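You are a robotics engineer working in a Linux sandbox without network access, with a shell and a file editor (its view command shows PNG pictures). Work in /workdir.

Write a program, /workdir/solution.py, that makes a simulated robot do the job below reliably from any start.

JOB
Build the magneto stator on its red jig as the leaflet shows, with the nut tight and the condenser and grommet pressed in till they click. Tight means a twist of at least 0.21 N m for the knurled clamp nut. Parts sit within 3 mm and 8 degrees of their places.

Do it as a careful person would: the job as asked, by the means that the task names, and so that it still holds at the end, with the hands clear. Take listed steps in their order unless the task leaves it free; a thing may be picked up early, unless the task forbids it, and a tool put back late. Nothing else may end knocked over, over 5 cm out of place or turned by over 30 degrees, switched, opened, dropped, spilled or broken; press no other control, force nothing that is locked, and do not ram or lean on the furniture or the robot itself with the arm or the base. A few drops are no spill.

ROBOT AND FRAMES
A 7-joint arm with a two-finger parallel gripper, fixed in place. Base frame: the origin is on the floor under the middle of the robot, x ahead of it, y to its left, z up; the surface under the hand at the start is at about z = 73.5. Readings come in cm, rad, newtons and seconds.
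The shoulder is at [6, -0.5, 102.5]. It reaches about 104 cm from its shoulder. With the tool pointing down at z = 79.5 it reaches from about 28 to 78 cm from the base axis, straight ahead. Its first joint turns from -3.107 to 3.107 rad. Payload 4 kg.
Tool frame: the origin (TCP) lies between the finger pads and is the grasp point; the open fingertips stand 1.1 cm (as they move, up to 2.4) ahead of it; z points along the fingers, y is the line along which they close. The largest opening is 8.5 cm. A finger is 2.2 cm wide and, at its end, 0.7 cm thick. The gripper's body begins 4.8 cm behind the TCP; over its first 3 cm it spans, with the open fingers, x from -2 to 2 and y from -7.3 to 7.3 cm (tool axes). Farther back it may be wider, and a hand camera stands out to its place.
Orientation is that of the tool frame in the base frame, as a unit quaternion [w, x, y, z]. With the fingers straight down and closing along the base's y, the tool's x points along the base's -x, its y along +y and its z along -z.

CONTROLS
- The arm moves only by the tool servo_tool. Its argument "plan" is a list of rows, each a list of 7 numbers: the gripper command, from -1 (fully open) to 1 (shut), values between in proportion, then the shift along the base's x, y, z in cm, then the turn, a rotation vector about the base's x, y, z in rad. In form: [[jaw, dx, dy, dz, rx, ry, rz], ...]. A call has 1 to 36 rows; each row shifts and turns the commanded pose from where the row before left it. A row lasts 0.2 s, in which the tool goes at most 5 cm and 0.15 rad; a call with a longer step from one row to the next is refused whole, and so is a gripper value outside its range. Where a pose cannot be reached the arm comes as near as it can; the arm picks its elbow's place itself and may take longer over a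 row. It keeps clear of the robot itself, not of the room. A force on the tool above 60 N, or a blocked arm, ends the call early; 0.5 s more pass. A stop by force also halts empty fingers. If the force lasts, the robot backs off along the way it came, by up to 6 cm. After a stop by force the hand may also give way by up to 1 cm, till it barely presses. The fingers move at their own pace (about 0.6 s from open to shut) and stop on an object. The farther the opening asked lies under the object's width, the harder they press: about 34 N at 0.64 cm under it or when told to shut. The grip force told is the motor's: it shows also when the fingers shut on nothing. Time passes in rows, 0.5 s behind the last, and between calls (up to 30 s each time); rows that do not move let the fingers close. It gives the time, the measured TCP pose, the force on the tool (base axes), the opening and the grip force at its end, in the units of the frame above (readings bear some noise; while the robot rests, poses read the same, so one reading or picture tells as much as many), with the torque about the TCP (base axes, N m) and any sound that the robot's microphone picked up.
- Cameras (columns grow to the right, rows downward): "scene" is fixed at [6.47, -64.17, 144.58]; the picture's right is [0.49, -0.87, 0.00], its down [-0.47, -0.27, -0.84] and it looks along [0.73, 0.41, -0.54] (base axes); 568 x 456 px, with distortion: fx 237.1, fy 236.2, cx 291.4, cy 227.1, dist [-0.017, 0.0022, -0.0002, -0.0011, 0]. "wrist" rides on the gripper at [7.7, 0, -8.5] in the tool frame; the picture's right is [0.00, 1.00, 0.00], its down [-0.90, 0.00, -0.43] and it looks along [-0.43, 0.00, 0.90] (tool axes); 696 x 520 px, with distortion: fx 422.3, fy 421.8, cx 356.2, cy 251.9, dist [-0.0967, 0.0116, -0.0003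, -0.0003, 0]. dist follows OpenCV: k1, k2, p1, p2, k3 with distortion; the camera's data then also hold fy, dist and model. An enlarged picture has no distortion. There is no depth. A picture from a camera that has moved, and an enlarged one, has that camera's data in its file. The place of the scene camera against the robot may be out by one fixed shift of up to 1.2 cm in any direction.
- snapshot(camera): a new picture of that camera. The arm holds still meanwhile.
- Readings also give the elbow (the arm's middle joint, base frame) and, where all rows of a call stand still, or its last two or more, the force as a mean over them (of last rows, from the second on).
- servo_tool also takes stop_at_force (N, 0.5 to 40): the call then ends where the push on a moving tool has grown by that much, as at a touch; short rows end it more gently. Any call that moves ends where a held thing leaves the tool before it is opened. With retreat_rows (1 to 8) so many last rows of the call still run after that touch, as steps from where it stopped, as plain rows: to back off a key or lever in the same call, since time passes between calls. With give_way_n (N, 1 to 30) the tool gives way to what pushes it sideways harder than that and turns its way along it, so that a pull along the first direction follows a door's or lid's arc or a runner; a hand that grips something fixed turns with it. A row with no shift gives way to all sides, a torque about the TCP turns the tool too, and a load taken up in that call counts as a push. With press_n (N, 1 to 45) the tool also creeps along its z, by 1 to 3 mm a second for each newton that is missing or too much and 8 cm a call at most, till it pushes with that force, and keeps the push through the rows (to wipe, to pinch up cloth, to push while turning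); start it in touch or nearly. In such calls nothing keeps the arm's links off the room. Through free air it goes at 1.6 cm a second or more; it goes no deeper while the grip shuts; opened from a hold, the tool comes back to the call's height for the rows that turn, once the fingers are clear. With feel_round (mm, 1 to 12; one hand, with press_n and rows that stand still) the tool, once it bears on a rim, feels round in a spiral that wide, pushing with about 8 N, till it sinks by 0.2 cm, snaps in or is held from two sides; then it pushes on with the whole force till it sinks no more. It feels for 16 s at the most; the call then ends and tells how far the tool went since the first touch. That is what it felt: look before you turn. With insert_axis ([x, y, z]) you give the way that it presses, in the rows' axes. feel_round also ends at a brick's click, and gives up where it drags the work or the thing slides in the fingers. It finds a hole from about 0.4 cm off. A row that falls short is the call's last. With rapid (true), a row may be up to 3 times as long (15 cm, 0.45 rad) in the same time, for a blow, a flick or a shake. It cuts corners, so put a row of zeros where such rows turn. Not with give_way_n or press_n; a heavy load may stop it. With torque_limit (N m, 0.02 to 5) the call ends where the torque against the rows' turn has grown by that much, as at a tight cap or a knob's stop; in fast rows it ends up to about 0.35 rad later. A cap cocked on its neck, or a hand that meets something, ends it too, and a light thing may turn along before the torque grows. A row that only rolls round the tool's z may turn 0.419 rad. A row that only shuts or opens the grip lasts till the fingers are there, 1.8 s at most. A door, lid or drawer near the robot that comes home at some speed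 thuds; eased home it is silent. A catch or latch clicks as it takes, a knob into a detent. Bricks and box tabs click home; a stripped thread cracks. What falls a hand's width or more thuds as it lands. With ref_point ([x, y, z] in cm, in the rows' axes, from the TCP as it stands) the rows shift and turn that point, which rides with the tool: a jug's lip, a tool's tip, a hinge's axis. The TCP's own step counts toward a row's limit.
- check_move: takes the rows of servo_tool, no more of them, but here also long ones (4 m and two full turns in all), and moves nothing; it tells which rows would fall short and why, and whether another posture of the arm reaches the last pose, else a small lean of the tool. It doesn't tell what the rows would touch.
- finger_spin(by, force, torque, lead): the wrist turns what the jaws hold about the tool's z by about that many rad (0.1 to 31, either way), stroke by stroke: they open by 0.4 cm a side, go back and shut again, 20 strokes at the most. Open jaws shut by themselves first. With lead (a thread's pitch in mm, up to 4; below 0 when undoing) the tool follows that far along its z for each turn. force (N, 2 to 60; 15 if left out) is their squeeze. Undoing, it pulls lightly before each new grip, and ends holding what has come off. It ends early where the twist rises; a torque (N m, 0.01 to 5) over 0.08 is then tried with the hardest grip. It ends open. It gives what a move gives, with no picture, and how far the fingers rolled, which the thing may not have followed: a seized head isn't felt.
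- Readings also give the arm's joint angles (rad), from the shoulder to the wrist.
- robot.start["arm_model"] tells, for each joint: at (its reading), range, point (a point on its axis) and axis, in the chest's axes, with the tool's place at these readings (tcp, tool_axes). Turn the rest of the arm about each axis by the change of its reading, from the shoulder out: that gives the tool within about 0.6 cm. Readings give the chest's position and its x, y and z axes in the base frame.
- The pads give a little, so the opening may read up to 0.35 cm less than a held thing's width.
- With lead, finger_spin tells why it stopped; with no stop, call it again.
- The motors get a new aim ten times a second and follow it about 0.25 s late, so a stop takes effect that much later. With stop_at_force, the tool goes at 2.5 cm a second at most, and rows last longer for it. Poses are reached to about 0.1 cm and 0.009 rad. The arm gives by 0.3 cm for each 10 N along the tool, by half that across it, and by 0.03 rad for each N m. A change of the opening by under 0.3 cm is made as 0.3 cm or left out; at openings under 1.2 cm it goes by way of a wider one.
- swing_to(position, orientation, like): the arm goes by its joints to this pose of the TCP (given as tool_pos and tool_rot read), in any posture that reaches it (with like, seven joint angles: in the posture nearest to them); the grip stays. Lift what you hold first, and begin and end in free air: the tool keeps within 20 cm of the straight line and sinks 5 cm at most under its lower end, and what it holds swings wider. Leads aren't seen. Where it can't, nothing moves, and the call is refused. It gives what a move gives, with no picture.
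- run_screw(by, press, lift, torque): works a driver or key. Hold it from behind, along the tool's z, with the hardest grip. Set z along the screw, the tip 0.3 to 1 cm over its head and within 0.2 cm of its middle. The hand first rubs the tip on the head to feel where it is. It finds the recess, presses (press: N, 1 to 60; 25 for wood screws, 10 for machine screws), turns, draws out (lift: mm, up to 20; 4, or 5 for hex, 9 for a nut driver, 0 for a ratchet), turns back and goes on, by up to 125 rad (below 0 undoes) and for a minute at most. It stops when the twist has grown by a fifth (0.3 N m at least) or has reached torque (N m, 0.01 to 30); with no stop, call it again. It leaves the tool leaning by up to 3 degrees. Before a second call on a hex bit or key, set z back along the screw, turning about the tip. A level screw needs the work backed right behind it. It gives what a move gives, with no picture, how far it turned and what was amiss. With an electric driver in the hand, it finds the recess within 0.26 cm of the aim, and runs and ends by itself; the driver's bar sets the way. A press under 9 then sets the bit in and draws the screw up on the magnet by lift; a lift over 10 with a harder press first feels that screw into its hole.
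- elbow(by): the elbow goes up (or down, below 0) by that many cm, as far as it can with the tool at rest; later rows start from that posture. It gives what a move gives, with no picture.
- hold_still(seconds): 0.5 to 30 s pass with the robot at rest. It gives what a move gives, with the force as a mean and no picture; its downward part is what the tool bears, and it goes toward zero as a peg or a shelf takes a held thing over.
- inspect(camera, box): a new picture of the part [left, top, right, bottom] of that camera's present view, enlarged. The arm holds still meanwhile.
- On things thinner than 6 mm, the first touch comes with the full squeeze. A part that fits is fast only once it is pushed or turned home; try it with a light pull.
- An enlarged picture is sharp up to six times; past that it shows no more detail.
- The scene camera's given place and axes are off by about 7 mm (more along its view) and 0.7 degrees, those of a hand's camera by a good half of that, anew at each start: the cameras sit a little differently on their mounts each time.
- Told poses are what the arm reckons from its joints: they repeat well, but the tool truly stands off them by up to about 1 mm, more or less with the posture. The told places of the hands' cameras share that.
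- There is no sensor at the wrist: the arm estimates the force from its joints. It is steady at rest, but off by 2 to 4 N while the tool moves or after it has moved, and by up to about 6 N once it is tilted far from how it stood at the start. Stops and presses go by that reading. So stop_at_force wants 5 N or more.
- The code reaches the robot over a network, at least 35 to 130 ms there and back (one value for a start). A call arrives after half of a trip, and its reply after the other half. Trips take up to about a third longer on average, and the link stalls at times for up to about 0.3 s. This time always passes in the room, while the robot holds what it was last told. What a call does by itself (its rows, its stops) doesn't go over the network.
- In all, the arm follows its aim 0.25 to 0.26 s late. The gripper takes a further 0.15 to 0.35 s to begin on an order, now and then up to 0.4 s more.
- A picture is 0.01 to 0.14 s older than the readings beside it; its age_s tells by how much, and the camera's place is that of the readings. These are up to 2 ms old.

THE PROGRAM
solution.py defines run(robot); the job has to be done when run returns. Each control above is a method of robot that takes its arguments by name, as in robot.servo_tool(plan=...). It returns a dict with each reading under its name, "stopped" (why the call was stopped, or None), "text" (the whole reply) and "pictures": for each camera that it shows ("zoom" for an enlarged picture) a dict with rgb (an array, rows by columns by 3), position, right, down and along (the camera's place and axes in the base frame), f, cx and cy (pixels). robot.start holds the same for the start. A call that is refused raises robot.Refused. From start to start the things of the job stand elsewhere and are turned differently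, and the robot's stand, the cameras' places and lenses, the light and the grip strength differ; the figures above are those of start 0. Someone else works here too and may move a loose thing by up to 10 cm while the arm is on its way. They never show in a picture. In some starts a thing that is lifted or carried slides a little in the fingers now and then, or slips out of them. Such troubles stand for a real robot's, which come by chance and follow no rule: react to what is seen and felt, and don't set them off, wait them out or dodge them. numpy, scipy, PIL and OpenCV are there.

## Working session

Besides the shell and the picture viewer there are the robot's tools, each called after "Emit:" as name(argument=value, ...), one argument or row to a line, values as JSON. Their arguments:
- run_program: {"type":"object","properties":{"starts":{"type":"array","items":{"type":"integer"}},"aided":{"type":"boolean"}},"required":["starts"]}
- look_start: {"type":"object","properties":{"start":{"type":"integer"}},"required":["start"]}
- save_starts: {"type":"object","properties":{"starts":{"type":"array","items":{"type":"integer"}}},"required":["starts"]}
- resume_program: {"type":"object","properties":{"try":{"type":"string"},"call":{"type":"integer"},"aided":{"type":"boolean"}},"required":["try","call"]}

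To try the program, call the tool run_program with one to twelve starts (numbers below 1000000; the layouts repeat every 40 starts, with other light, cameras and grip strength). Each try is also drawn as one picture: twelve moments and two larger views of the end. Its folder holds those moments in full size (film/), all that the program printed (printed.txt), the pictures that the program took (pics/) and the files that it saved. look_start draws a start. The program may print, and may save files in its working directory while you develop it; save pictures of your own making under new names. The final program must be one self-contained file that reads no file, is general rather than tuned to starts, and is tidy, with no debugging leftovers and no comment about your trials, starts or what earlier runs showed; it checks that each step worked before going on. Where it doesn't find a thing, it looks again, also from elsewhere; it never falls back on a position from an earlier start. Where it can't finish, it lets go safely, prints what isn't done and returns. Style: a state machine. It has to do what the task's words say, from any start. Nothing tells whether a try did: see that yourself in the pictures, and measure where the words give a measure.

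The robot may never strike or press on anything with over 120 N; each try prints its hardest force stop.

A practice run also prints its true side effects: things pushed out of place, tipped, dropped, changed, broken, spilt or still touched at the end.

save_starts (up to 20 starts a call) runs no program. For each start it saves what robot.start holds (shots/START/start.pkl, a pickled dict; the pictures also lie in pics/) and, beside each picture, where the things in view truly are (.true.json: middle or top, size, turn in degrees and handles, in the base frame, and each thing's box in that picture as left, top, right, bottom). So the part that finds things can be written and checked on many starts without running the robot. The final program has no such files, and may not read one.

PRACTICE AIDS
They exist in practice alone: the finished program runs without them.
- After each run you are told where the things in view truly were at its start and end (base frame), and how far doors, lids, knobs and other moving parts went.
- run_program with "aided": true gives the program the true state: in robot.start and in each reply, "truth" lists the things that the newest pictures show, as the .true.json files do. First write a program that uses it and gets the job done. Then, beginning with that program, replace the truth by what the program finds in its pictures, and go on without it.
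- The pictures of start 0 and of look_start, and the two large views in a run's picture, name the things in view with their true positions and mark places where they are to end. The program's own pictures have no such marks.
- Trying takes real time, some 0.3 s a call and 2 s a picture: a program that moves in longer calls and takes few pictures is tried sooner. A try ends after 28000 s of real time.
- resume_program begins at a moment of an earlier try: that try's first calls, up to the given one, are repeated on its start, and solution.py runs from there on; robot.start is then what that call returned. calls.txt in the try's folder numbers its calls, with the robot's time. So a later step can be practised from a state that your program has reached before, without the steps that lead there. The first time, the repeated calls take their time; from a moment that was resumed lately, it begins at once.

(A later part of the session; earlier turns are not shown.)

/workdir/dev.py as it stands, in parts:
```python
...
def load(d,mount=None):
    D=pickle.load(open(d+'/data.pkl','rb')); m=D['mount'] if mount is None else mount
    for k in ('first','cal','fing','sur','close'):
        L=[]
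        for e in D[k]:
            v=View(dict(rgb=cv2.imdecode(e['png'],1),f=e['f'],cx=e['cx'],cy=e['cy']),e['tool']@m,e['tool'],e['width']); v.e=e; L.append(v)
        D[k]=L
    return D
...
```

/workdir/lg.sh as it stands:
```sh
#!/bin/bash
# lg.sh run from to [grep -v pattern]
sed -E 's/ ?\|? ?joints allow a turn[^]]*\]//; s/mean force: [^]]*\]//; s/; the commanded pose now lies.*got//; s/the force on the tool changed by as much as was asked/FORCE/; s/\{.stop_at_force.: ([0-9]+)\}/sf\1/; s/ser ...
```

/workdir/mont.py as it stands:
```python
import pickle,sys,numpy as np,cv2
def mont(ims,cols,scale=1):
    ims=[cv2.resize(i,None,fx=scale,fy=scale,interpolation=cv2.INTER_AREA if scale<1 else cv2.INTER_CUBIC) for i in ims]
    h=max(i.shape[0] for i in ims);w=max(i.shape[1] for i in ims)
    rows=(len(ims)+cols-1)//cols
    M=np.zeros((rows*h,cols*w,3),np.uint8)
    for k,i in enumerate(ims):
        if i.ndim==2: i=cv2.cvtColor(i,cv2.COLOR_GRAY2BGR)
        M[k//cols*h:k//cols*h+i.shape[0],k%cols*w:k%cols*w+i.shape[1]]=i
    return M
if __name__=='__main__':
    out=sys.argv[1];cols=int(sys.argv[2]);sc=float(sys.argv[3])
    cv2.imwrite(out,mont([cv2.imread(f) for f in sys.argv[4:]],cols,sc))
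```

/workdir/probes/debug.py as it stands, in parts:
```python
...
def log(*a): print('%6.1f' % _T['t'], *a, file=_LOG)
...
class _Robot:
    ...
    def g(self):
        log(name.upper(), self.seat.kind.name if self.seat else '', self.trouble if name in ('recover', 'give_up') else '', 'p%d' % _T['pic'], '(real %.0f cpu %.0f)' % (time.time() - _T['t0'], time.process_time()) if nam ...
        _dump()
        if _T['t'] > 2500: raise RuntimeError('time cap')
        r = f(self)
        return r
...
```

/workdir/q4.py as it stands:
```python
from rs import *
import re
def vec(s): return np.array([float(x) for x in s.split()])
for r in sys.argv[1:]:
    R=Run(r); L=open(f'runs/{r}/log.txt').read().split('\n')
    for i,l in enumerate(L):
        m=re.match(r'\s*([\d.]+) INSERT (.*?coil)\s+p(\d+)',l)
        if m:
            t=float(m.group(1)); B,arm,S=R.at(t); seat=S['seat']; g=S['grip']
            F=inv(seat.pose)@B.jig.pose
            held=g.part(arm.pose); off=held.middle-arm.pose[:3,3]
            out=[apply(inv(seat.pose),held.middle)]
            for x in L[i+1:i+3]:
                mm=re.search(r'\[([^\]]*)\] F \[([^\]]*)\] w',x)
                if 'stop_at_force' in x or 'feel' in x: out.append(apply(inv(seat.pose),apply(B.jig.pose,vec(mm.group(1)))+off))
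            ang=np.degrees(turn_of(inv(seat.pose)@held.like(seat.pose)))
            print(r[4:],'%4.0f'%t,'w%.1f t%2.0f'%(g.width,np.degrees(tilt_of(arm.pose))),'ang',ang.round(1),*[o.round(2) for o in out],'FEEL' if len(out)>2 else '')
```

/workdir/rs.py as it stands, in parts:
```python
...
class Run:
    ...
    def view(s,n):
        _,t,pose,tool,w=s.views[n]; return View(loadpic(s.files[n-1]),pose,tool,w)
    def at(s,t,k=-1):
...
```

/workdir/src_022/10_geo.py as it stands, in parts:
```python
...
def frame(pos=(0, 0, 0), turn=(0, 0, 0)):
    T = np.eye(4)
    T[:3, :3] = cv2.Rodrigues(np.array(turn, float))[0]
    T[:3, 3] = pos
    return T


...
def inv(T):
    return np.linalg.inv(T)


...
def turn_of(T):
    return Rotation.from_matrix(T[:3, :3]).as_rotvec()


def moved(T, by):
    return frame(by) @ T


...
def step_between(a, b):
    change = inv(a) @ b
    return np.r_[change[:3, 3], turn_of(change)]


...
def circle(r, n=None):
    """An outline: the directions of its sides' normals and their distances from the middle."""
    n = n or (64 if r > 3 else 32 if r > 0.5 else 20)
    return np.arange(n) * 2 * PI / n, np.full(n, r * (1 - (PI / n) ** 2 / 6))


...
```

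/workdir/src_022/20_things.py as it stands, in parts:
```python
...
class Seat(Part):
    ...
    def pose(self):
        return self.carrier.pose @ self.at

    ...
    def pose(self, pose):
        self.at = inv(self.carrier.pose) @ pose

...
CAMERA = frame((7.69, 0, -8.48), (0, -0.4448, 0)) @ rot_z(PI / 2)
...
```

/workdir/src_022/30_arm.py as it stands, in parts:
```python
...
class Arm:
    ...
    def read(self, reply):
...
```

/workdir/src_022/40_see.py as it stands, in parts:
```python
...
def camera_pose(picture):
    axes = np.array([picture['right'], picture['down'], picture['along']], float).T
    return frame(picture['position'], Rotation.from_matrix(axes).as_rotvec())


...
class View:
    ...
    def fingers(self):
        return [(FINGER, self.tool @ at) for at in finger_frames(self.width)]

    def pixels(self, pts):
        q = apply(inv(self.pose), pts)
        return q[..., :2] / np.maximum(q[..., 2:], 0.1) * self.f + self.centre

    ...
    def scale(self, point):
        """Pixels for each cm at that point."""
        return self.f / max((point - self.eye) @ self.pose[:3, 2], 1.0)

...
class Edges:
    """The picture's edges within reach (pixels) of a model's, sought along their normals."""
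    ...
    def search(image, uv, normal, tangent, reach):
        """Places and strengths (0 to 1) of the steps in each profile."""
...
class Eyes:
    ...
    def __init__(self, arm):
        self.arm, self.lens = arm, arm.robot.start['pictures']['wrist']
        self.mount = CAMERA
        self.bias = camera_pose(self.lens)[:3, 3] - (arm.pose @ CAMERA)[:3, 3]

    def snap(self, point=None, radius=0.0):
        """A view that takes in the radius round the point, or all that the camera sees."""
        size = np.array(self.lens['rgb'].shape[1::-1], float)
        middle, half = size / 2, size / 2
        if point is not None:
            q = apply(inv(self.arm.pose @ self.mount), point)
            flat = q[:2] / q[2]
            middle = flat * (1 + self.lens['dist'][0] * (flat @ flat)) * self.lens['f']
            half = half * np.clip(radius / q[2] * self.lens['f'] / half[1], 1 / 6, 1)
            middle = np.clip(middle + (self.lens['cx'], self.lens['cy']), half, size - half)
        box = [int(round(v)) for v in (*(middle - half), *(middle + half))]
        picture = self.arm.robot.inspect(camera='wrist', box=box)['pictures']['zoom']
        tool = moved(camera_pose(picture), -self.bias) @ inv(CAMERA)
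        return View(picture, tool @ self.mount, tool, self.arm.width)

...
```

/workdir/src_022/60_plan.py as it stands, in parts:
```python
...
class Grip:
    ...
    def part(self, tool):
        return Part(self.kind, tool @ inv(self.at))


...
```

```bash
cd /workdir && ls shots | tr '\n' ' '; cat > q11.py <<'E'
from dev import *
for s in sorted(map(int,os.listdir('shots'))):
    S=pickle.load(open(f'shots/{s}/start.pkl','rb')); w,x,y,z=S['tool_rot']
    T=frame(S['tool_pos'],Rotation.from_quat([x,y,z,w]).as_rotvec()); p=S['pictures']['wrist']; C=camera_pose(p)
    d=(C@inv(CAMERA))
    print(s,(d[:3,3]-T[:3,3]).round(2),np.degrees(step_between(T,d)[3:]).round(2),p['f'],p['cx'],p['cy'],p['rgb'].shape,S['chest position'])
E
python3 q11.py; python3 - <<'E'
import pickle
S=pickle.load(open('/workdir/shots/20/start.pkl','rb')); print(S.keys()); print(S['text'][:1500]); print(S['pictures']['wrist'].keys())
E
```

```text
0 1 10 11 12 13 14 15 16 17 18 19 2 20 21 22 23 24 25 26 27 28 29 3 30 31 32 33 34 35 36 37 38 39 4 5 6 7 8 9 0 [-0.08 -0.05 -0.  ] [ 0.03  0.   -0.15] 422.3 356.2 251.9 (520, 696, 3) [0.0, -0.01, 102.49]
1 [ 0.05 -0.04 -0.01] [-0.05  0.05 -0.08] 422.3 356.2 251.9 (520, 696, 3) [-0.01, -0.0, 102.49]
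2 [ 0.01 -0.09  0.  ] [-0.01 -0.04  0.04] 422.3 356.2 251.9 (520, 696, 3) [-0.02, 0.0, 102.5]
3 [ 0.08 -0.04 -0.02] [ 0.13 -0.05 -0.16] 422.3 356.2 251.9 (520, 696, 3) [0.0, 0.0, 102.47]
4 [0.01 0.08 0.02] [0.05 0.06 0.02] 422.3 356.2 251.9 (520, 696, 3) [-0.0, -0.0, 102.48]
5 [ 0.03 -0.02 -0.03] [-0.01  0.09 -0.02] 422.3 356.2 251.9 (520, 696, 3) [0.0, -0.01, 102.46]
6 [ 0.07  0.   -0.01] [-0.03  0.07  0.01] 422.3 356.2 251.9 (520, 696, 3) [-0.0, -0.02, 102.48]
7 [0.13 0.03 0.02] [-0.03 -0.07 -0.  ] 422.3 356.2 251.9 (520, 696, 3) [-0.0, -0.02, 102.47]
8 [ 0.01  0.05 -0.01] [ 0.06  0.02 -0.02] 422.3 356.2 251.9 (520, 696, 3) [-0.01, -0.01, 102.49]
9 [ 0.01 -0.12  0.03] [-0.05 -0.01  0.  ] 422.3 356.2 251.9 (520, 696, 3) [-0.02, 0.01, 102.47]
10 [ 0.05 -0.05 -0.  ] [-0.    0.09  0.  ] 422.3 356.2 251.9 (520, 696, 3) [-0.01, 0.0, 102.49]
11 [0.01 0.08 0.01] [-0.14  0.04  0.06] 422.3 356.2 251.9 (520, 696, 3) [-0.02, 0.0, 102.49]
12 [ 0.03  0.08 -0.01] [ 0.02 -0.   -0.01] 422.3 356.2 251.9 (520, 696, 3) [-0.0, 0.01, 102.47]
13 [-0.09  0.04 -0.01] [-0.01 -0.   -0.1 ] 422.3 356.2 251.9 (520, 696, 3) [-0.01, 0.01, 102.48]
14 [-0.    0.1   0.02] [ 0.09 -0.08 -0.06] 422.3 356.2 251.9 (520, 696, 3) [0.02, -0.01, 102.46]
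15 [0.08 0.01 0.03] [0.06 0.02 0.03] 422.3 356.2 251.9 (520, 696, 3) [-0.01, 0.0, 102.49]
16 [-0.1   0.03  0.01] [-0.01  0.06 -0.07] 422.3 356.2 251.9 (520, 696, 3) [0.01, -0.02, 102.47]
17 [-0.05 -0.09  0.01] [-0.01  0.06 -0.08] 422.3 356.2 251.9 (520, 696, 3) [-0.0, 0.01, 102.47]
18 [-0.1  -0.04  0.01] [ 0.07 -0.03  0.03] 422.3 356.2 251.9 (520, 696, 3) [-0.01, -0.0, 102.48]
19 [-0.01 -0.11  0.  ] [ 0.03  0.07 -0.11] 422.3 356.2 251.9 (520, 696, 3) [-0.01, -0.0, 102.49]
20 [-0.26 -0.06 -0.1 ] [0.03 0.13 0.02] 422.3 356.2 251.9 (520, 696, 3) [0.0, 0.01, 102.47]
21 [-0.05  0.07  0.02] [ 0.03 -0.03 -0.04] 422.3 356.2 251.9 (520, 696, 3) [0.0, 0.01, 102.49]
22 [-0.06  0.01  0.04] [ 0.06 -0.05  0.1 ] 422.3 356.2 251.9 (520, 696, 3) [0.0, -0.0, 102.47]
23 [0.11 0.   0.02] [-0.11  0.01  0.04] 422.3 356.2 251.9 (520, 696, 3) [0.0, -0.01, 102.46]
24 [0.05 0.11 0.03] [-0.02 -0.08  0.03] 422.3 356.2 251.9 (520, 696, 3) [-0.01, 0.0, 102.47]
25 [-0.02  0.06  0.03] [ 0.11 -0.05 -0.02] 422.3 356.2 251.9 (520, 696, 3) [0.02, -0.01, 102.5]
26 [ 0.16 -0.08 -0.29] [ 0.02  0.04 -0.01] 422.3 356.2 251.9 (520, 696, 3) [0.0, 0.0, 102.49]
27 [-0.08 -0.    0.03] [-0.06 -0.03  0.02] 422.3 356.2 251.9 (520, 696, 3) [0.0, -0.01, 102.48]
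28 [-0.    0.06  0.06] [ 0.   -0.11  0.04] 422.3 356.2 251.9 (520, 696, 3) [-0.01, 0.0, 102.48]
29 [-0.07  0.    0.01] [-0.11 -0.08 -0.13] 422.3 356.2 251.9 (520, 696, 3) [0.01, 0.0, 102.48]
30 [-0.    0.07  0.01] [ 0.01 -0.11 -0.08] 422.3 356.2 251.9 (520, 696, 3) [-0.0, 0.0, 102.48]
31 [0.08 0.04 0.01] [ 0.03 -0.   -0.06] 422.3 356.2 251.9 (520, 696, 3) [0.01, -0.01, 102.47]
32 [ 0.02 -0.06  0.01] [-0.    0.06 -0.08] 422.3 356.2 251.9 (520, 696, 3) [0.0, -0.0, 102.46]
33 [0.09 0.06 0.02] [ 0.04 -0.01  0.05] 422.3 356.2 251.9 (520, 696, 3) [0.01, -0.01, 102.47]
34 [-0.02  0.03  0.01] [-0.01 -0.15  0.06] 422.3 356.2 251.9 (520, 696, 3) [0.0, -0.01, 102.48]
35 [-0.04 -0.06 -0.01] [-0.1   0.03 -0.02] 422.3 356.2 251.9 (520, 696, 3) [0.0, -0.01, 102.47]
36 [0.07 0.02 0.03] [-0.01 -0.09 -0.16] 422.3 356.2 251.9 (520, 696, 3) [0.0, 0.01, 102.47]
37 [-0.11  0.   -0.01] [0.03 0.03 0.02] 422.3 356.2 251.9 (520, 696, 3) [-0.01, -0.02, 102.48]
38 [ 0.05  0.12 -0.02] [-0.06  0.07  0.04] 422.3 356.2 251.9 (520, 696, 3) [0.01, -0.0, 102.48]
39 [-0.05 -0.02  0.02] [-0.05 -0.06 -0.05] 422.3 356.2 251.9 (520, 696, 3) [0.02, -0.02, 102.48]
dict_keys(['stopped', 'text', 'time_s', 'tool_pos', 'tool_rot', 'contact_force', 'moment', 'grip_width', 'finger_force', 'joint angles', 'elbow', 'chest position', 'chest axes', 'pictures', 'arm_model'])
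time_s: 0.0
tool_pos: [41.64, 10.97, 109.42]
tool_rot: [0.001, 0.0, 1.0, 0.001]
contact_force: [0.0, 0.0, 0.0]
moment: [0.0, 0.0, 0.0]
grip_width: 8.53
finger_force: 0.1
joint angles: [-0.499, 0.278, -1.045, 1.522, 0.241, 1.478, 2.588]
elbow: [15.29, -6.0, 143.09]
chest position: [0.0, 0.01, 102.47]
chest axes: [[1.0, -0.0002, 0.0], [0.0002, 1.0, 0.0], [0.0, 0.0, 1.0]]
dict_keys(['position', 'right', 'down', 'along', 'f', 'cx', 'cy', 'fy', 'dist', 'model', 'age_s', 'rgb'])
```

Emit:
save_starts(
  starts=[100,106,140,146,500,501,502,503,504,505,506,507,508,509,510,511,512,513,514,515],
)

```text
shots/100: start.pkl, pics/000_scene.true.json, pics/000_wrist.true.json
shots/106: start.pkl, pics/000_scene.true.json, pics/000_wrist.true.json
shots/140: start.pkl, pics/000_scene.true.json, pics/000_wrist.true.json
shots/146: start.pkl, pics/000_scene.true.json, pics/000_wrist.true.json
shots/500: start.pkl, pics/000_scene.true.json, pics/000_wrist.true.json
shots/501: start.pkl, pics/000_scene.true.json, pics/000_wrist.true.json
shots/502: start.pkl, pics/000_scene.true.json, pics/000_wrist.true.json
shots/503: start.pkl, pics/000_scene.true.json, pics/000_wrist.true.json
shots/504: start.pkl, pics/000_scene.true.json, pics/000_wrist.true.json
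shots/505: start.pkl, pics/000_scene.true.json, pics/000_wrist.true.json
shots/506: start.pkl, pics/000_scene.true.json, pics/000_wrist.true.json
shots/507: start.pkl, pics/000_scene.true.json, pics/000_wrist.true.json
shots/508: start.pkl, pics/000_scene.true.json, pics/000_wrist.true.json
shots/509: start.pkl, pics/000_scene.true.json, pics/000_wrist.true.json
shots/510: start.pkl, pics/000_scene.true.json, pics/000_wrist.true.json
shots/511: start.pkl, pics/000_scene.true.json, pics/000_wrist.true.json
shots/512: start.pkl, pics/000_scene.true.json, pics/000_wrist.true.json
shots/513: start.pkl, pics/000_scene.true.json, pics/000_wrist.true.json
shots/514: start.pkl, pics/000_scene.true.json, pics/000_wrist.true.json
shots/515: start.pkl, pics/000_scene.true.json, pics/000_wrist.true.json
```

```bash
cd /workdir && python3 q11.py | tail -20; python3 - <<'E'
import pickle
for s in (20,100,140,500,26,106,146,506):
    S=pickle.load(open(f'/workdir/shots/{s}/start.pkl','rb')); print(s,S['tool_pos'],S['pictures']['scene']['position'],S['pictures']['wrist']['position'])
E
```

```text
100 [-0.09 -0.05 -0.03] [0.12 0.05 0.02] 422.3 356.2 251.9 (520, 696, 3) [0.02, -0.0, 102.48]
106 [-0.07  0.02 -0.03] [-0.05 -0.03 -0.13] 422.3 356.2 251.9 (520, 696, 3) [0.01, -0.0, 102.48]
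140 [ 0.04 -0.08  0.03] [-0.13 -0.03 -0.01] 422.3 356.2 251.9 (520, 696, 3) [0.02, 0.01, 102.48]
146 [-0.07 -0.05  0.05] [ 0.02 -0.02  0.1 ] 422.3 356.2 251.9 (520, 696, 3) [-0.01, -0.03, 102.5]
500 [-0.02  0.06  0.  ] [ 0.09 -0.07  0.01] 422.3 356.2 251.9 (520, 696, 3) [-0.01, -0.01, 102.49]
501 [ 0.   -0.05  0.02] [-0.06 -0.03 -0.09] 422.3 356.2 251.9 (520, 696, 3) [0.02, -0.02, 102.48]
502 [ 0.09 -0.02  0.02] [ 0.05 -0.07 -0.01] 422.3 356.2 251.9 (520, 696, 3) [0.0, -0.0, 102.48]
503 [ 0.11 -0.    0.01] [ 0.08  0.08 -0.08] 422.3 356.2 251.9 (520, 696, 3) [-0.01, -0.02, 102.48]
504 [-0.1  -0.06 -0.01] [ 0.08 -0.03 -0.09] 422.3 356.2 251.9 (520, 696, 3) [-0.01, 0.0, 102.49]
505 [-0.06  0.04  0.02] [-0.04 -0.06  0.05] 422.3 356.2 251.9 (520, 696, 3) [0.0, -0.01, 102.47]
506 [ 0.08 -0.04  0.03] [-0.02  0.02  0.04] 422.3 356.2 251.9 (520, 696, 3) [0.01, 0.01, 102.48]
507 [0.05 0.07 0.02] [-0.01 -0.1  -0.05] 422.3 356.2 251.9 (520, 696, 3) [0.02, 0.01, 102.48]
508 [ 0.04 -0.15  0.03] [ 0.14 -0.02  0.04] 422.3 356.2 251.9 (520, 696, 3) [-0.0, -0.01, 102.49]
509 [-0.12 -0.01  0.03] [-0.03 -0.03  0.04] 422.3 356.2 251.9 (520, 696, 3) [0.01, 0.01, 102.49]
510 [-0.02 -0.11  0.02] [ 0.05 -0.03 -0.01] 422.3 356.2 251.9 (520, 696, 3) [0.01, -0.0, 102.47]
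511 [0.11 0.06 0.01] [ 0.05  0.05 -0.  ] 422.3 356.2 251.9 (520, 696, 3) [-0.0, -0.01, 102.46]
512 [ 0.01 -0.07  0.01] [ 0.06 -0.11 -0.05] 422.3 356.2 251.9 (520, 696, 3) [0.0, 0.01, 102.48]
513 [-0.09 -0.08  0.03] [-0.    0.05  0.08] 422.3 356.2 251.9 (520, 696, 3) [-0.02, 0.0, 102.48]
514 [-0.    0.06  0.02] [-0.03  0.01 -0.07] 422.3 356.2 251.9 (520, 696, 3) [0.01, -0.0, 102.5]
515 [ 0.1  -0.03  0.01] [-0.07  0.05  0.03] 422.3 356.2 251.9 (520, 696, 3) [0.0, -0.0, 102.46]
20 [41.64, 10.97, 109.42] [ 22.75  63.65 144.38] [ 33.69  10.9  117.8 ]
100 [40.76, -21.23, 109.34] [ 41.08  63.94 144.34] [ 32.99 -21.26 117.8 ]
140 [44.98, 9.26, 108.46] [ 23.23  64.43 144.18] [ 37.33   9.18 116.97]
500 [45.54, 12.1, 103.86] [ 40.46  63.56 128.35] [ 37.84  12.17 112.35]
26 [45.28, 7.95, 103.54] [  6.26  49.31 128.26] [ 37.76   7.87 111.74]
106 [38.9, -28.64, 101.81] [  5.58  48.76 144.19] [ 31.14 -28.63 110.26]
146 [38.53, 25.05, 99.87] [ 23.15 -48.98 128.38] [ 30.78  25.03 108.41]
506 [42.2, -18.28, 107.97] [  5.54 -48.65 128.28] [ 34.58 -18.3  116.47]
```

```bash
cd /workdir && python3 - <<'E'
import re
p='src/40_see.py'; s=open(p).read()
s=s.replace("""        self.bias = camera_pose(self.lens)[:3, 3] - (arm.pose @ CAMERA)[:3, 3]
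""","")
s=s.replace("""        tool = moved(camera_pose(picture), -self.bias) @ inv(CAMERA)
""","""        tool = frame(self.arm.pose[:3, 3], turn_of(camera_pose(picture) @ inv(CAMERA)))
""")
open(p,'w').write(s)
E
./ev.sh 022_start11 022_start18 022_start8 022_start6 022_start13 022_start15 022_start17; python3 q4.py 022_start16 022_start11 022_start18 | cut -c1-150
```

```text
022_start11 | 56 back p clpllpyaik | 186 washer clpyDvlpyaik | 690 copper clpyaiyaiuk | 1115 conden clpyDvlpyai<snap>k
022_start18 | 509 copper clpyDvlpyDvlpyaiuk | 615 copper clpyDvlpyaiuk | 691 copper clpyaiyaiuk | 1014 peg clpyaivlpyai~k | 1200 conden clpyDvlpyai<snap>k
022_start8 | 195 nut clpyDvlpyaitk | 480 green  clpyaiu[REC did not arrive]kuk | 792 peg clp[REC fingers met something]clp[REC fingers met something]clpyaik | 862 peg clpyaivlpyaik | 924 peg clpyaivlpyaivlpyaik | 1059 peg clpyaivlpyaik | 1190 gromme clpyDvlpyDvlpyai<snap>k | 1292 conden clpyDvlpyai<snap>k
022_start6 | 63 back p clpllpyaik | 228 nut clpyDvlpyaitk | 678 copper clpyDvlpyaiuk | 1075 pickup clpyDvlpyaik | 1137 gromme clpyDvlpyai<snap>k | 1207 conden clpyDvlpyDvlpyai<snap>k
022_start13 | 566 copper clpyDvlpyaiuk | 948 peg clpyaivlpyaik | 1012 termin clpyDvlpyaik
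022_start15 | 433 blue c clpyDvlpyaiuk | 557 copper clpyDvlpyDvlpyaiuk | 722 copper clpyDvlpyaiuk | 800 copper clpyDvlpyaiuk | 900 peg clpyDvlpyaivlpyaik | 1008 peg clplcSclpyDvlpyaivlpyaik | 1131 peg clpyaivlpyaik | 1236 peg clpyaivlpyai~k | 1301 peg clpyai~k | 1383 pickup clpyDvlpyaik | 1450 gromme clpyDvlpyDvlpyai<snap>k | 1552 conden clpyDvlpyDvlpyai<snap>k
022_start17 | 114 core clpyaikpyaik | 532 green  clpyDvlpyaiuk | 821 peg clpya
start16  448 w2.8 t 1 ang [-0.1 -0.2 -0. ] [ 3.16 -0.02  0.01] [ 2.58  0.06 -0.01] 
start16  495 w2.8 t 1 ang [ 0.2 -0.2  0.1] [ 3.24 -0.06 -0.  ] [ 1.32 -0.01  0.04] 
start16  577 w2.8 t 1 ang [-0.1  0.   0.1] [3.11 0.04 0.03] [ 1.39 -0.07  0.01] 
start16  629 w2.8 t 1 ang [-0.2  0.   0.1] [ 3.12  0.   -0.  ] [ 1.37  0.04 -0.  ] 
start16  676 w2.8 t 1 ang [-0.1 -0.   0.1] [ 3.11 -0.05 -0.07] [ 2.7  -0.01 -0.01] 
start16  716 w2.8 t 2 ang [0.1 0.1 0.2] [ 3.16 -0.    0.03] [ 2.51 -0.02 -0.15] 
start16  804 w2.8 t 0 ang [ 0.2 -0.3 -0.2] [ 3.2   0.01 -0.  ] [ 2.59  0.   -0.12] 
start16  841 w2.8 t 1 ang [-0.1  0.2 -0. ] [ 3.16 -0.05 -0.02] [ 2.53 -0.02 -0.11] 
start16  880 w2.8 t 1 ang [-0.   0.3  0.2] [3.15 0.01 0.12] [ 2.79 -0.02  0.07] 
start16  971 w2.8 t 1 ang [ 0.1  0.1 -0.1] [ 3.13 -0.05  0.03] [ 1.38  0.04 -0.01] 
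start11  470 w2.8 t 0 ang [ 0.2 -0.1 -0.2] [ 3.14 -0.03 -0.07] [ 2.65  0.01 -0.01] 
start11  529 w2.8 t 1 ang [0.  0.  0.3] [ 3.11  0.03 -0.05] [ 1.32 -0.   -0.02] 
start11  574 w2.8 t 1 ang [ 0.1 -0.3 -0.4] [3.13 0.01 0.07] [ 1.37 -0.    0.  ] 
start11  618 w2.8 t 1 ang [-0.2  0.3 -0.2] [ 3.14 -0.05 -0.  ] [ 1.39  0.02 -0.04] 
start11  665 w2.8 t 1 ang [ 0.1 -0.2 -0.1] [ 3.08 -0.    0.  ] [ 2.54 -0.04 -0.11] 
start11  714 w2.8 t 1 ang [ 0.1  0.2 -0.2] [ 3.18 -0.03 -0.01] [ 2.59  0.03 -0.09] 
start11  754 w2.8 t 1 ang [ 0.1  0.1 -0. ] [3.14 0.01 0.11] [2.89 0.01 0.03] 
start18  437 w2.8 t 1 ang [ 0.2 -0.2 -0. ] [3.18 0.03 0.03] [ 1.26  0.01 -0.  ] 
start18  482 w2.8 t 1 ang [ 0.1  0.1 -0.1] [ 3.11 -0.01 -0.01] [2.63 0.   0.01] 
start18  590 w2.8 t 1 ang [-0.2  0.2  0.3] [ 3.17 -0.11  0.02] [ 2.6  -0.02  0.03] 
start18  667 w2.8 t 1 ang [ 0.2  0.2 -0. ] [ 3.15  0.03 -0.06] [ 1.46  0.06 -0.05] 
start18  716 w2.8 t 1 ang [-0.1  0.2  0.1] [3.14 0.04 0.04] [ 2.58  0.   -0.13] 
start18  756 w2.8 t 1 ang [-0.2  0.   0.4] [ 3.1  -0.    0.02] [ 1.44 -0.04 -0.16] 
start18  806 w2.8 t 6 ang [ 0.2 -0.1  0.1] [ 3.18 -0.04  0.02] [ 1.36  0.06 -0.03] 
```

```bash
cd /workdir && ./lg.sh 022_start16 650 900 | grep -E 'fit|[A-Z]{4}|plan|FORCE' | grep -v 'stopped in' | cut -c1-150 | head -90
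```

```text
 650.4 fit80 refit sup 0.92 seen 89 shift [-0.03 -0.04 -0.03] turn [ 0.1 -0. 0. ]
 650.4 fit81 seated sup 0.96 seen 34 shift [-0.01 0.05 -0.08] turn [-0.5 0. -0. ]
 650.4 NEXT_SEAT copper coil p88 (real 1179 cpu 65)
 650.4 CHOOSE copper coil p88 
 650.4 LOCATE copper coil p88 
 655.6 PICK copper coil p90 
 655.6 plan w2.80 tilt0 camhi u0.00 d0.50 play0.55
 661.8 fit82 pick sup 0.96 seen 23 shift [0. 0.04 0. ] turn [-0.5 -0. -0.3]
 667.7 CARRY copper coil p91 
 671.1 ALIGN copper coil p91 
 671.1 fit83 refit_grip sup 0.94 seen 20 shift [-0.12 0. 0.08] turn [-0.3 -1.5 0. ]
 671.1 fit84 refit_grip sup 0.92 seen 20 shift [-0.23 0. 0.22] turn [-0.3 0.6 -0. ]
 671.1 fit85 refit sup 0.98 seen 13 shift [0.08 0.06 0. ] turn [ 0. -0. -0.]
 674.3 fit86 refit_grip sup 0.96 seen 20 shift [-0.1 -0.01 0.12] turn [-0.8 2. -0.7]
 674.3 fit87 refit_grip sup 0.92 seen 20 shift [-0.11 0. 0.14] turn [0.5 2.2 0.4]
 674.3 fit88 refit sup 0.98 seen 14 shift [0. 0.03 0. ] turn [-0. 0. -0.]
 675.4 fit89 refit_grip sup 0.92 seen 21 shift [-0.01 -0. 0.02] turn [-0.1 0.1 0. ]
 675.4 fit90 refit_grip sup 0.92 seen 21 shift [-0.02 -0. 0.02] turn [-0.1 0.1 0. ]
 675.4 fit91 refit sup 1.00 seen 14 shift [-0.03 -0.01 0. ] turn [0. 0. 0.]
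 676.4 INSERT copper coil p94 
 711.1 CARRY copper coil p94 
 712.1 ALIGN copper coil p94 
 712.1 fit92 refit_grip sup 0.89 seen 20 shift [-0.01 0. 0.02] turn [0.2 0.1 0. ]
 712.1 fit93 refit_grip sup 0.89 seen 20 shift [-0.02 0. 0.02] turn [0.2 0.1 0.1]
 712.1 fit94 refit sup 0.98 seen 13 shift [ 0.02 0.01 -0. ] turn [ 0. -0. -0.1]
 715.2 fit95 refit_grip sup 0.91 seen 21 shift [ 0.01 -0. -0.01] turn [-0.1 -0. 0. ]
 715.2 fit96 refit_grip sup 0.90 seen 20 shift [ 0.01 -0. -0.01] turn [-0.3 -0.1 -0.1]
 715.2 fit97 refit sup 0.99 seen 14 shift [ 0.03 -0. 0. ] turn [0. 0. 0.]
 716.2 INSERT copper coil p96 
 740.5 PUSH_COIL copper coil p96 
 750.0 CHECK copper coil p96 
 754.8 fit98 refit sup 0.95 seen 82 shift [-0.08 -0.02 0.01] turn [-0. 0. 0.]
 754.8 fit99 seated sup 0.97 seen 37 shift [-0.01 -0.07 -0.03] turn [ 0.1 0.6 -0. ]
 754.8 NEXT_SEAT copper coil p98 (real 1390 cpu 69)
 754.8 CHOOSE copper coil p98 
 754.8 LOCATE copper coil p98 
 760.6 PICK copper coil p100 
 760.6 plan w2.80 tilt0 camhi u-0.00 d0.50 play0.55
 764.8 fit100 pick sup 0.89 seen 23 shift [0.05 0.02 0.01] turn [-0.4 0.6 -0.1]
 770.8 CARRY copper coil p101 
 770.8 SET_DOWN copper coil p101 
 775.5 fit101 refit_grip sup 0.86 seen 20 shift [-0.01 -0. 0.12] turn [ 0.1 -0.5 0.1]
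 775.5 fit102 refit_grip sup 0.81 seen 21 shift [-0.11 0.01 0.23] turn [1.2 2. 0.9]
 779.6 LEAVE copper coil p102 
 781.9 LOCATE copper coil p102 
 786.5 PICK copper coil p104 
 786.5 plan w2.80 tilt0 camhi u-0.00 d0.50 play0.55
 790.9 fit103 pick sup 0.92 seen 23 shift [-0.01 0.02 0. ] turn [-0.6 0. 0.3]
 796.7 CARRY copper coil p105 
 800.1 ALIGN copper coil p105 
 800.1 fit104 refit_grip sup 0.91 seen 20 shift [-0.11 0.01 0.2 ] turn [0.3 0.5 0.3]
 800.1 fit105 refit_grip sup 0.90 seen 21 shift [-0.14 0.01 0.24] turn [1. 0.6 0.8]
 800.1 fit106 refit sup 0.85 seen 13 shift [-0.05 0. -0. ] turn [0. 0. 0.1]
 800.1 fit107 refit sup 0.85 seen 13 shift [-0.05 0. -0. ] turn [0. 0. 0.1]
 803.1 fit108 refit_grip sup 0.87 seen 20 shift [-0.01 -0.01 0.01] turn [-0.3 0.1 -0.3]
 803.1 fit109 refit_grip sup 0.89 seen 21 shift [ 0.03 0. -0.04] turn [ 1.5 -0.2 0.7]
 803.1 fit110 refit sup 0.79 seen 14 shift [-0.02 0.01 0. ] turn [ 0. 0. -0.1]
 803.1 fit111 refit sup 0.79 seen 14 shift [-0.02 0.01 0. ] turn [ 0. 0. -0.1]
 804.0 INSERT copper coil p107 
 836.3 CARRY copper coil p107 
 837.3 ALIGN copper coil p107 
 837.3 fit112 refit_grip sup 0.88 seen 20 shift [-0.02 -0. 0.03] turn [-0.6 0. -0.4]
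 837.3 fit113 refit_grip sup 0.88 seen 20 shift [-0.03 0.01 0.03] turn [0.8 0. 0.7]
 837.3 fit114 refit sup 0.82 seen 13 shift [-0.02 -0. -0. ] turn [ 0. 0. -0.]
 837.3 fit115 refit sup 0.82 seen 13 shift [-0.02 -0. -0. ] turn [ 0. 0. -0.]
 840.5 fit116 refit_grip sup 0.94 seen 20 shift [ 0.02 0. -0.02] turn [-0.1 0.1 -0.1]
 840.5 fit117 refit_grip sup 0.96 seen 20 shift [ 0.04 0.01 -0.05] turn [0.8 0. 0.6]
 840.5 fit118 refit sup 0.79 seen 14 shift [ 0.04 -0.01 -0. ] turn [0. 0. 0.]
 840.5 fit119 refit sup 0.80 seen 14 shift [ 0.04 -0.01 -0. ] turn [0. 0. 0.]
 841.4 INSERT copper coil p109 
 874.9 CARRY copper coil p109 
 875.9 ALIGN copper coil p109 
 875.9 fit120 refit_grip sup 0.88 seen 21 shift [-0.02 -0.01 0.02] turn [ 0. -0.1 0. ]
 875.9 fit121 refit_grip sup 0.89 seen 20 shift [-0.02 0. 0.02] turn [ 1. -0.1 0.7]
 875.9 fit122 refit sup 0.99 seen 10 shift [-0.04 0.03 0. ] turn [ 0. 0. -0.]
 879.0 fit123 refit_grip sup 0.93 seen 20 shift [ 0.01 0.01 -0. ] turn [-0.1 0.1 -0. ]
 879.0 fit124 refit_grip sup 0.94 seen 20 shift [ 0.02 0.01 -0.02] turn [0.7 0.1 0.5]
 879.0 fit125 refit sup 0.84 seen 15 shift [ 0.01 -0. 0. ] turn [ 0. 0. -0.]
 879.0 fit126 refit sup 0.84 seen 15 shift [ 0.01 -0. 0. ] turn [ 0. 0. -0.]
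 880.0 INSERT copper coil p111 
```

```bash
cd /workdir && python3 - <<'E'
from rs import *
R=Run('022_start16'); ims=[]
for t,n in ((671.1,92),(800.1,106),(624,0)):
    if not n: continue
    B,arm,S=R.at(t); v=R.view(n); g=S['grip']; v.width=g.width; p=g.part(v.tool)
    e=Edges(v,p.kind.model,p.pose,3,v.fingers()); c=v.pixels(p.middle).astype(int)
    im=(255*(v.rgb[...,::-1]/255.)**0.7).astype(np.uint8)[c[1]-85:c[1]+85,c[0]-115:c[0]+115]
    im=cv2.resize(im,None,fx=3,fy=3,interpolation=cv2.INTER_CUBIC); raw=im.copy()
    for u,w in (e.uv-(c-(115,85))+0.5)*3-0.5: cv2.circle(im,(int(u*8),int(w*8)),9,(0,255,0),-1,cv2.LINE_AA,3)
    ims+=[raw,im]; print(v.scale(p.middle),v.rgb.shape)
cv2.imwrite('v/a.png',mont(ims,2,1.0))
E
```

```text
72.51291478996359 (517, 696, 3)
72.7160299492876 (517, 696, 3)
```

View /workdir/v/a.png

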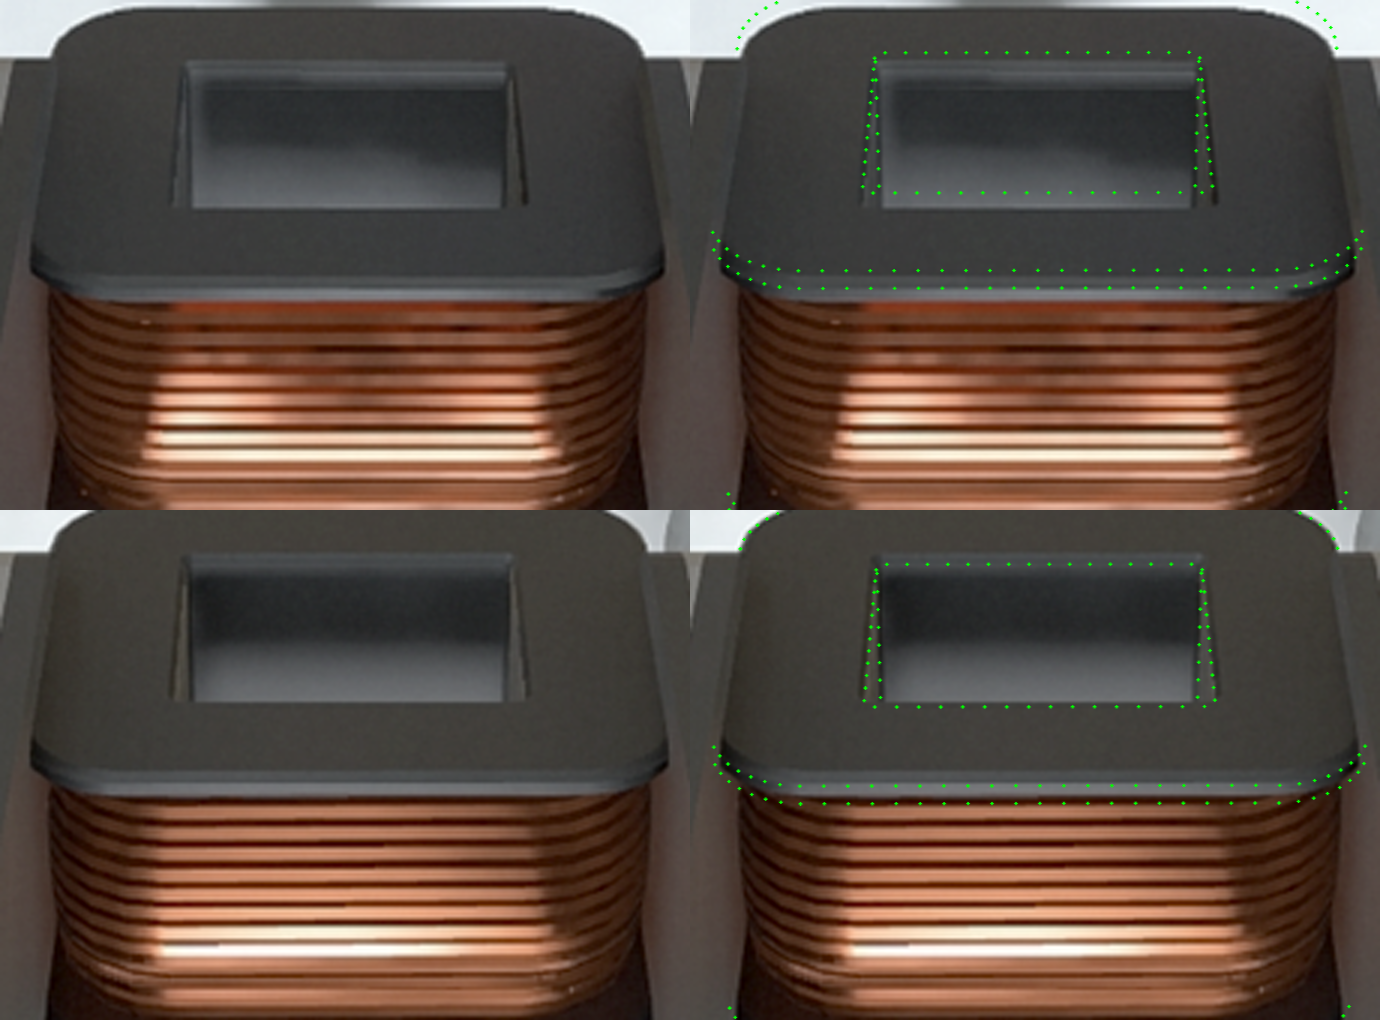

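```bash
cd /workdir && cat > q9.py <<'E'
import sys,re,numpy as np
np.set_printoptions(suppress=True,precision=2,linewidth=200)
ray=np.array([-0.62,0,0.78]); perp=np.array([0.78,0,0.62]); allr=[]
for r in sys.argv[1:]:
    L=open(f'runs/{r}/log.txt').read().split('\n'); picked=False; skip=-1
    for i,l in enumerate(L):
        if ' PICK ' in l: picked=True; kind=re.search(r'PICK (.*?)\s+p\d',l).group(1)
        m=re.search(r'plan w([\d.]+) tilt(\d+)',l)
        if m: w=m.group(1); tl=m.group(2)
        if 'refit_grip' in l and i!=skip:
            skip=i+1
            def P(x):
                m=re.search(r'sup ([\d.]+).*shift \[(.*?)\] turn \[(.*?)\]',x); return np.r_[float(m.group(1)),np.array(m.group(2).split(),float),np.array(m.group(3).split(),float)]
            a,b=P(l),P(L[i+1]); c=b if b[0]>a[0]+0.1 else a
            if picked: allr.append([c[1:4]@perp,c[1:4]@ray,c[5]])
            if abs(c[1:4]@perp)>0.13 or abs(c[5])>4 or c[0]<0.7: print(r,l[:14],kind[:8],w,tl,'first' if picked else 'later','firm',a[[0,1,3,5]],'slid',b[[0,1,3,5]],'perp %.2f'%(c[1:4]@perp))
            picked=False
allr=np.array(allr); print(len(allr),np.percentile(allr,[2,16,50,84,98],axis=0))
E
python3 q9.py $(ls runs | grep -E '^0(15|22)_' | grep -v start20)
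```

```text
015_start14 1247.2    fit2 peg 1.20 0 first firm [0.8  0.2  0.05 1.7 ] slid [ 0.91 -0.07  0.34 -0.2 ] perp 0.16
022_start13  450.2    fit4 blue coi 2.80 0 first firm [ 0.86 -0.28  0.09  1.  ] slid [ 0.98  0.   -0.35 -0.4 ] perp -0.22
022_start15  575.9    fit6 copper c 1.50 0 first firm [ 0.73  0.07 -0.04  6.6 ] slid [ 0.89  0.07 -0.   -5.4 ] perp 0.05
022_start15  926.1    fit1 peg 1.20 0 first firm [ 0.68 -0.02  0.06  0.7 ] slid [ 0.65 -0.09  0.15  1.1 ] perp 0.02
022_start16 1586.2    fit2 condense 3.00 0 first firm [ 0.97 -0.01 -0.05 -4.9 ] slid [ 0.98 -0.01 -0.07  6.  ] perp -0.04
022_start8  561.0    fit7 copper c 2.80 0 later firm [ 0.96 -0.05  0.08  5.4 ] slid [ 0.96 -0.05  0.08  5.5 ] perp 0.01
022_start8  628.5    fit8 copper c 2.80 0 first firm [ 0.94 -0.03  0.25 -0.9 ] slid [ 0.93 -0.18  0.53  0.1 ] perp 0.13
022_start8  673.4    fit9 copper c 2.80 0 first firm [ 0.87  0.02  0.15 -0.9 ] slid [ 0.98 -0.2   0.5   0.2 ] perp 0.15
412 [[-0.07 -0.1  -1.8 ]
 [-0.03 -0.03 -0.7 ]
 [ 0.    0.02 -0.1 ]
 [ 0.04  0.08  0.4 ]
 [ 0.1   0.2   1.3 ]]
```

```bash
cd /workdir && ./ev.sh 022_start19 015_start6| cut -c1-600; grep -l thud runs/0*/log.txt; ./lg.sh 022_start19 480 600 | cut -c1-170 | head -60
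```

```text
022_start19 | 445 green  clpy<thud>[REC left the fingers]cScSVcSVcSVcScSVclcSclcSclcSclcScSV[GIV searching the bench]
015_start6 | 200 nut clp[REC left the fingers]cSclpyDvlpyaitk | 478 blue c clpyai~ukuk | 601 copper clpyDvlpyaiuk | 673 copper clpyai~uk | 744 copper clpyDvlpyaiuk | 818 copper clpyai~uk | 892 peg clpyaivlpyaivlpyai~k | 1062 peg clpyai~k | 1105 peg clplcSclpyDvlpyaivlpyayaivlpyaik | 1292 termin clpyai~kcScSVcSVcSVcSVcSV[GIV searching the bench]
runs/022_start19/log.txt
 482.6 #195 6 [-1.08 5.99 23.18] F [-1. -0. 0.] w 8.51 e138 q7 -2.1
 485.0 #197 8 [-6.95 -2.76 18.61] F [-1. -1. 1.] w 8.51 e141 q7 -1.3
 487.8 #199 7 [ -9.31 -19.21 19.48] F [-1. 1. -0.] w 8.51 e140 q7 -0.5
 489.8 #201 6 [ -6.88 -20.88 18.51] F [-0. 1. 1.] w 8.51 e138 q7 -0.8
 492.5 #203 10 [ 2.75 -8.88 18.57] F [-2. -2. -2.] w 8.51 e134 q7 -2.0
 494.8 #205 8 [ 6.76 -17.17 18.54] F [-3. 0. -1.] w 8.51 e129 q7 -2.6
 497.1 #207 7 [ -2.58 -26.31 23.25] F [-1. 0. 1.] w 8.51 e133 q7 -2.5
 499.8 #209 10 [-24.28 -34.23 19.47] F [-1. -2. 1.] w 8.51 e140 q7 -1.3
 499.8 study terminal block [14.7 4.7 -2.1] t0 s23/0.97; pickup [16.2 13.7 -2.7] t31 s28/0.99; peg [11.6 8.1 -2. ] t0 s9/0.94
 499.8 study peg [-13.3 -19. -3.2] t0 s11/0.99; peg [-12.7 -10.3 -3.2] t0 s11/1.00; peg [-15.9 -3.4 -3.2] t0 s11/1.00
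 499.8 study copper coil [ 14.5 -17.5 -2. ] t0 s37/0.97; copper coil [ 9.4 -1.3 -2. ] t0 s32/0.98
 499.8 study condenser [ 11.5 -23. -1.6] t0 s14/0.92; peg [ 9.8 -34.4 -3.1] t0 s12/0.94; peg [ 14.7 -24.2 -2. ] t0 s11/1.00
 499.8 study copper coil [ -9. -26.2 -2.1] t0 s26/1.00; copper coil [ 2.8 -33.7 -3.1] t0 s26/0.91; grommet [ -2.2 -34.1 -3.5] t0 s17/0.98
 499.8 CHOOSE green coil p71 
 499.8 SEARCH green coil p71 
 499.8 SURVEY green coil p71 
 517.2 #211 13 [-17.08 15.39 19.51] F [-1. -2. -0.] w 8.51 e143 q7 -2.0
 519.2 #213 6 [-2.67 15.86 19.46] F [-1. -1. 2.] w 8.51 e138 q7 -2.0
 521.2 #215 6 [ 9.53 14.86 18.53] F [2. 0. 2.] w 8.51 e130 q7 -1.6
 523.3 #217 6 [10.08 2.71 22.1 ] F [-3. -1. 1.] w 8.51 e131 q7 -1.1
 525.0 #219 4 [13.33 2.31 18.6 ] F [ 0. -1. 0.] w 8.51 e127 q7 -1.1
 527.4 #221 8 [-10.57 -4.46 18.56] F [ 1. 1. -1.] w 8.51 e142 q7 -0.4
 529.5 #223 7 [-3.8 -0.41 18.58] F [-1. -2. -2.] w 8.51 e140 q7 0.0
 531.7 #225 7 [10.55 -2.43 19.52] F [-2. 0. -1.] w 8.51 e130 q7 0.6
 534.1 #227 8 [10.14 -2.74 22.16] F [0. 0. 0.] w 8.51 e130 q7 1.2
 537.2 #229 11 [ 10.15 -11.52 15.85] F [-1. -0. 1.] w 8.51 e132 q7 1.8
 539.1 #231 6 [ 5.86 -13.76 18.58] F [-2. -0. 0.] w 8.51 e131 q7 2.0
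 541.5 #233 7 [-16.74 -15.48 19.48] F [2. 0. 1.] w 8.51 e142 q7 2.0
 541.5 study copper coil [ 9.5 -1.1 -2. ] t0 s24/0.95; pickup [16.3 13.7 -2.6] t40 s26/0.85; terminal block [14.8 4.7 -2.1] t0 s21/0.91; peg [11.6 8.1 -2. ] t0 s10/0.99
 541.5 study peg [-15.9 -3.4 -3.2] t0 s11/0.98
 541.5 study peg [-13.3 -19. -3.2] t0 s13/0.99; peg [-12.7 -10.3 -3.2] t0 s12/1.00
 541.5 study copper coil [ 14.5 -17.3 -2. ] t0 s28/0.95
 541.5 study peg [ 14.7 -24.2 -2. ] t0 s11/0.99; peg [ 9.8 -34.4 -3.1] t0 s12/0.99
 541.5 study copper coil [ -8.9 -26.2 -2.1] t0 s39/0.97; copper coil [ 2.9 -33.7 -3.1] t0 s35/0.94; condenser [ 11.4 -23. -1.6] t0 s12/0.91
 541.5 CHOOSE green coil p83 
 541.5 SEARCH green coil p83 
 541.5 SURVEY green coil p83 
 557.9 #235 17 [-41.47 47.06 19.46] F [-1. -1. -1.] w 8.51 e137 q7 1.1
 560.4 #237 9 [-26.5 49.15 18.58] F [-1. -0. 3.] w 8.51 e135 q7 0.8
 562.5 #239 6 [-10.11 44.34 18.48] F [-2. 0. -0.] w 8.51 e130 q7 1.4
 570.5 #241 36 [11.53 25.99 18.56] F [-2. -0. 0.] w 8.51 e135 q7 -2.0
 572.3 #242 6 [13.16 24.68 11.55] F [ 1. -1. 3.] w 8.51 e132 q7 -2.2
 575.0 #244 9 [ 7.3 20.33 18.56] F [ 0. 0. -1.] w 8.51 e131 q7 -2.2
 577.7 #246 6 [-7.96 19.44 18.52] F [-3. -1. -0.] w 8.51 e140 q7 -2.2
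 579.2 #248 4 [-15.36 15.55 19.41] F [ 1. 1. -1.] w 8.51 e143 q7 -2.0
 581.0 #250 5 [-20.38 16.63 18.54] F [-2. -2. -1.] w 8.51 e144 q7 -1.9
 583.5 #252 8 [-35.4 -1.41 19.42] F [1. 1. 0.] w 8.51 e143 q7 -2.0
 587.0 #254 10 [-16.12 -4.87 18.56] F [-2. 2. 2.] w 8.51 e143 q7 -0.8
 589.7 #256 9 [ 6.63 6.87 23.16] F [-0. 1. -0.] w 8.51 e134 q7 -0.6
 593.5 #258 15 [11.06 11.87 22.12] F [-1. 0. 2.] w 8.51 e128 q7 -2.2
 596.0 #260 9 [ 8.36 -10.57 19.49] F [-1. -1. 0.] w 8.51 e129 q7 -2.5
 598.0 #262 6 [ -5.67 -15.71 19.53] F [ 2. -1. -1.] w 8.51 e138 q7 -1.8
```

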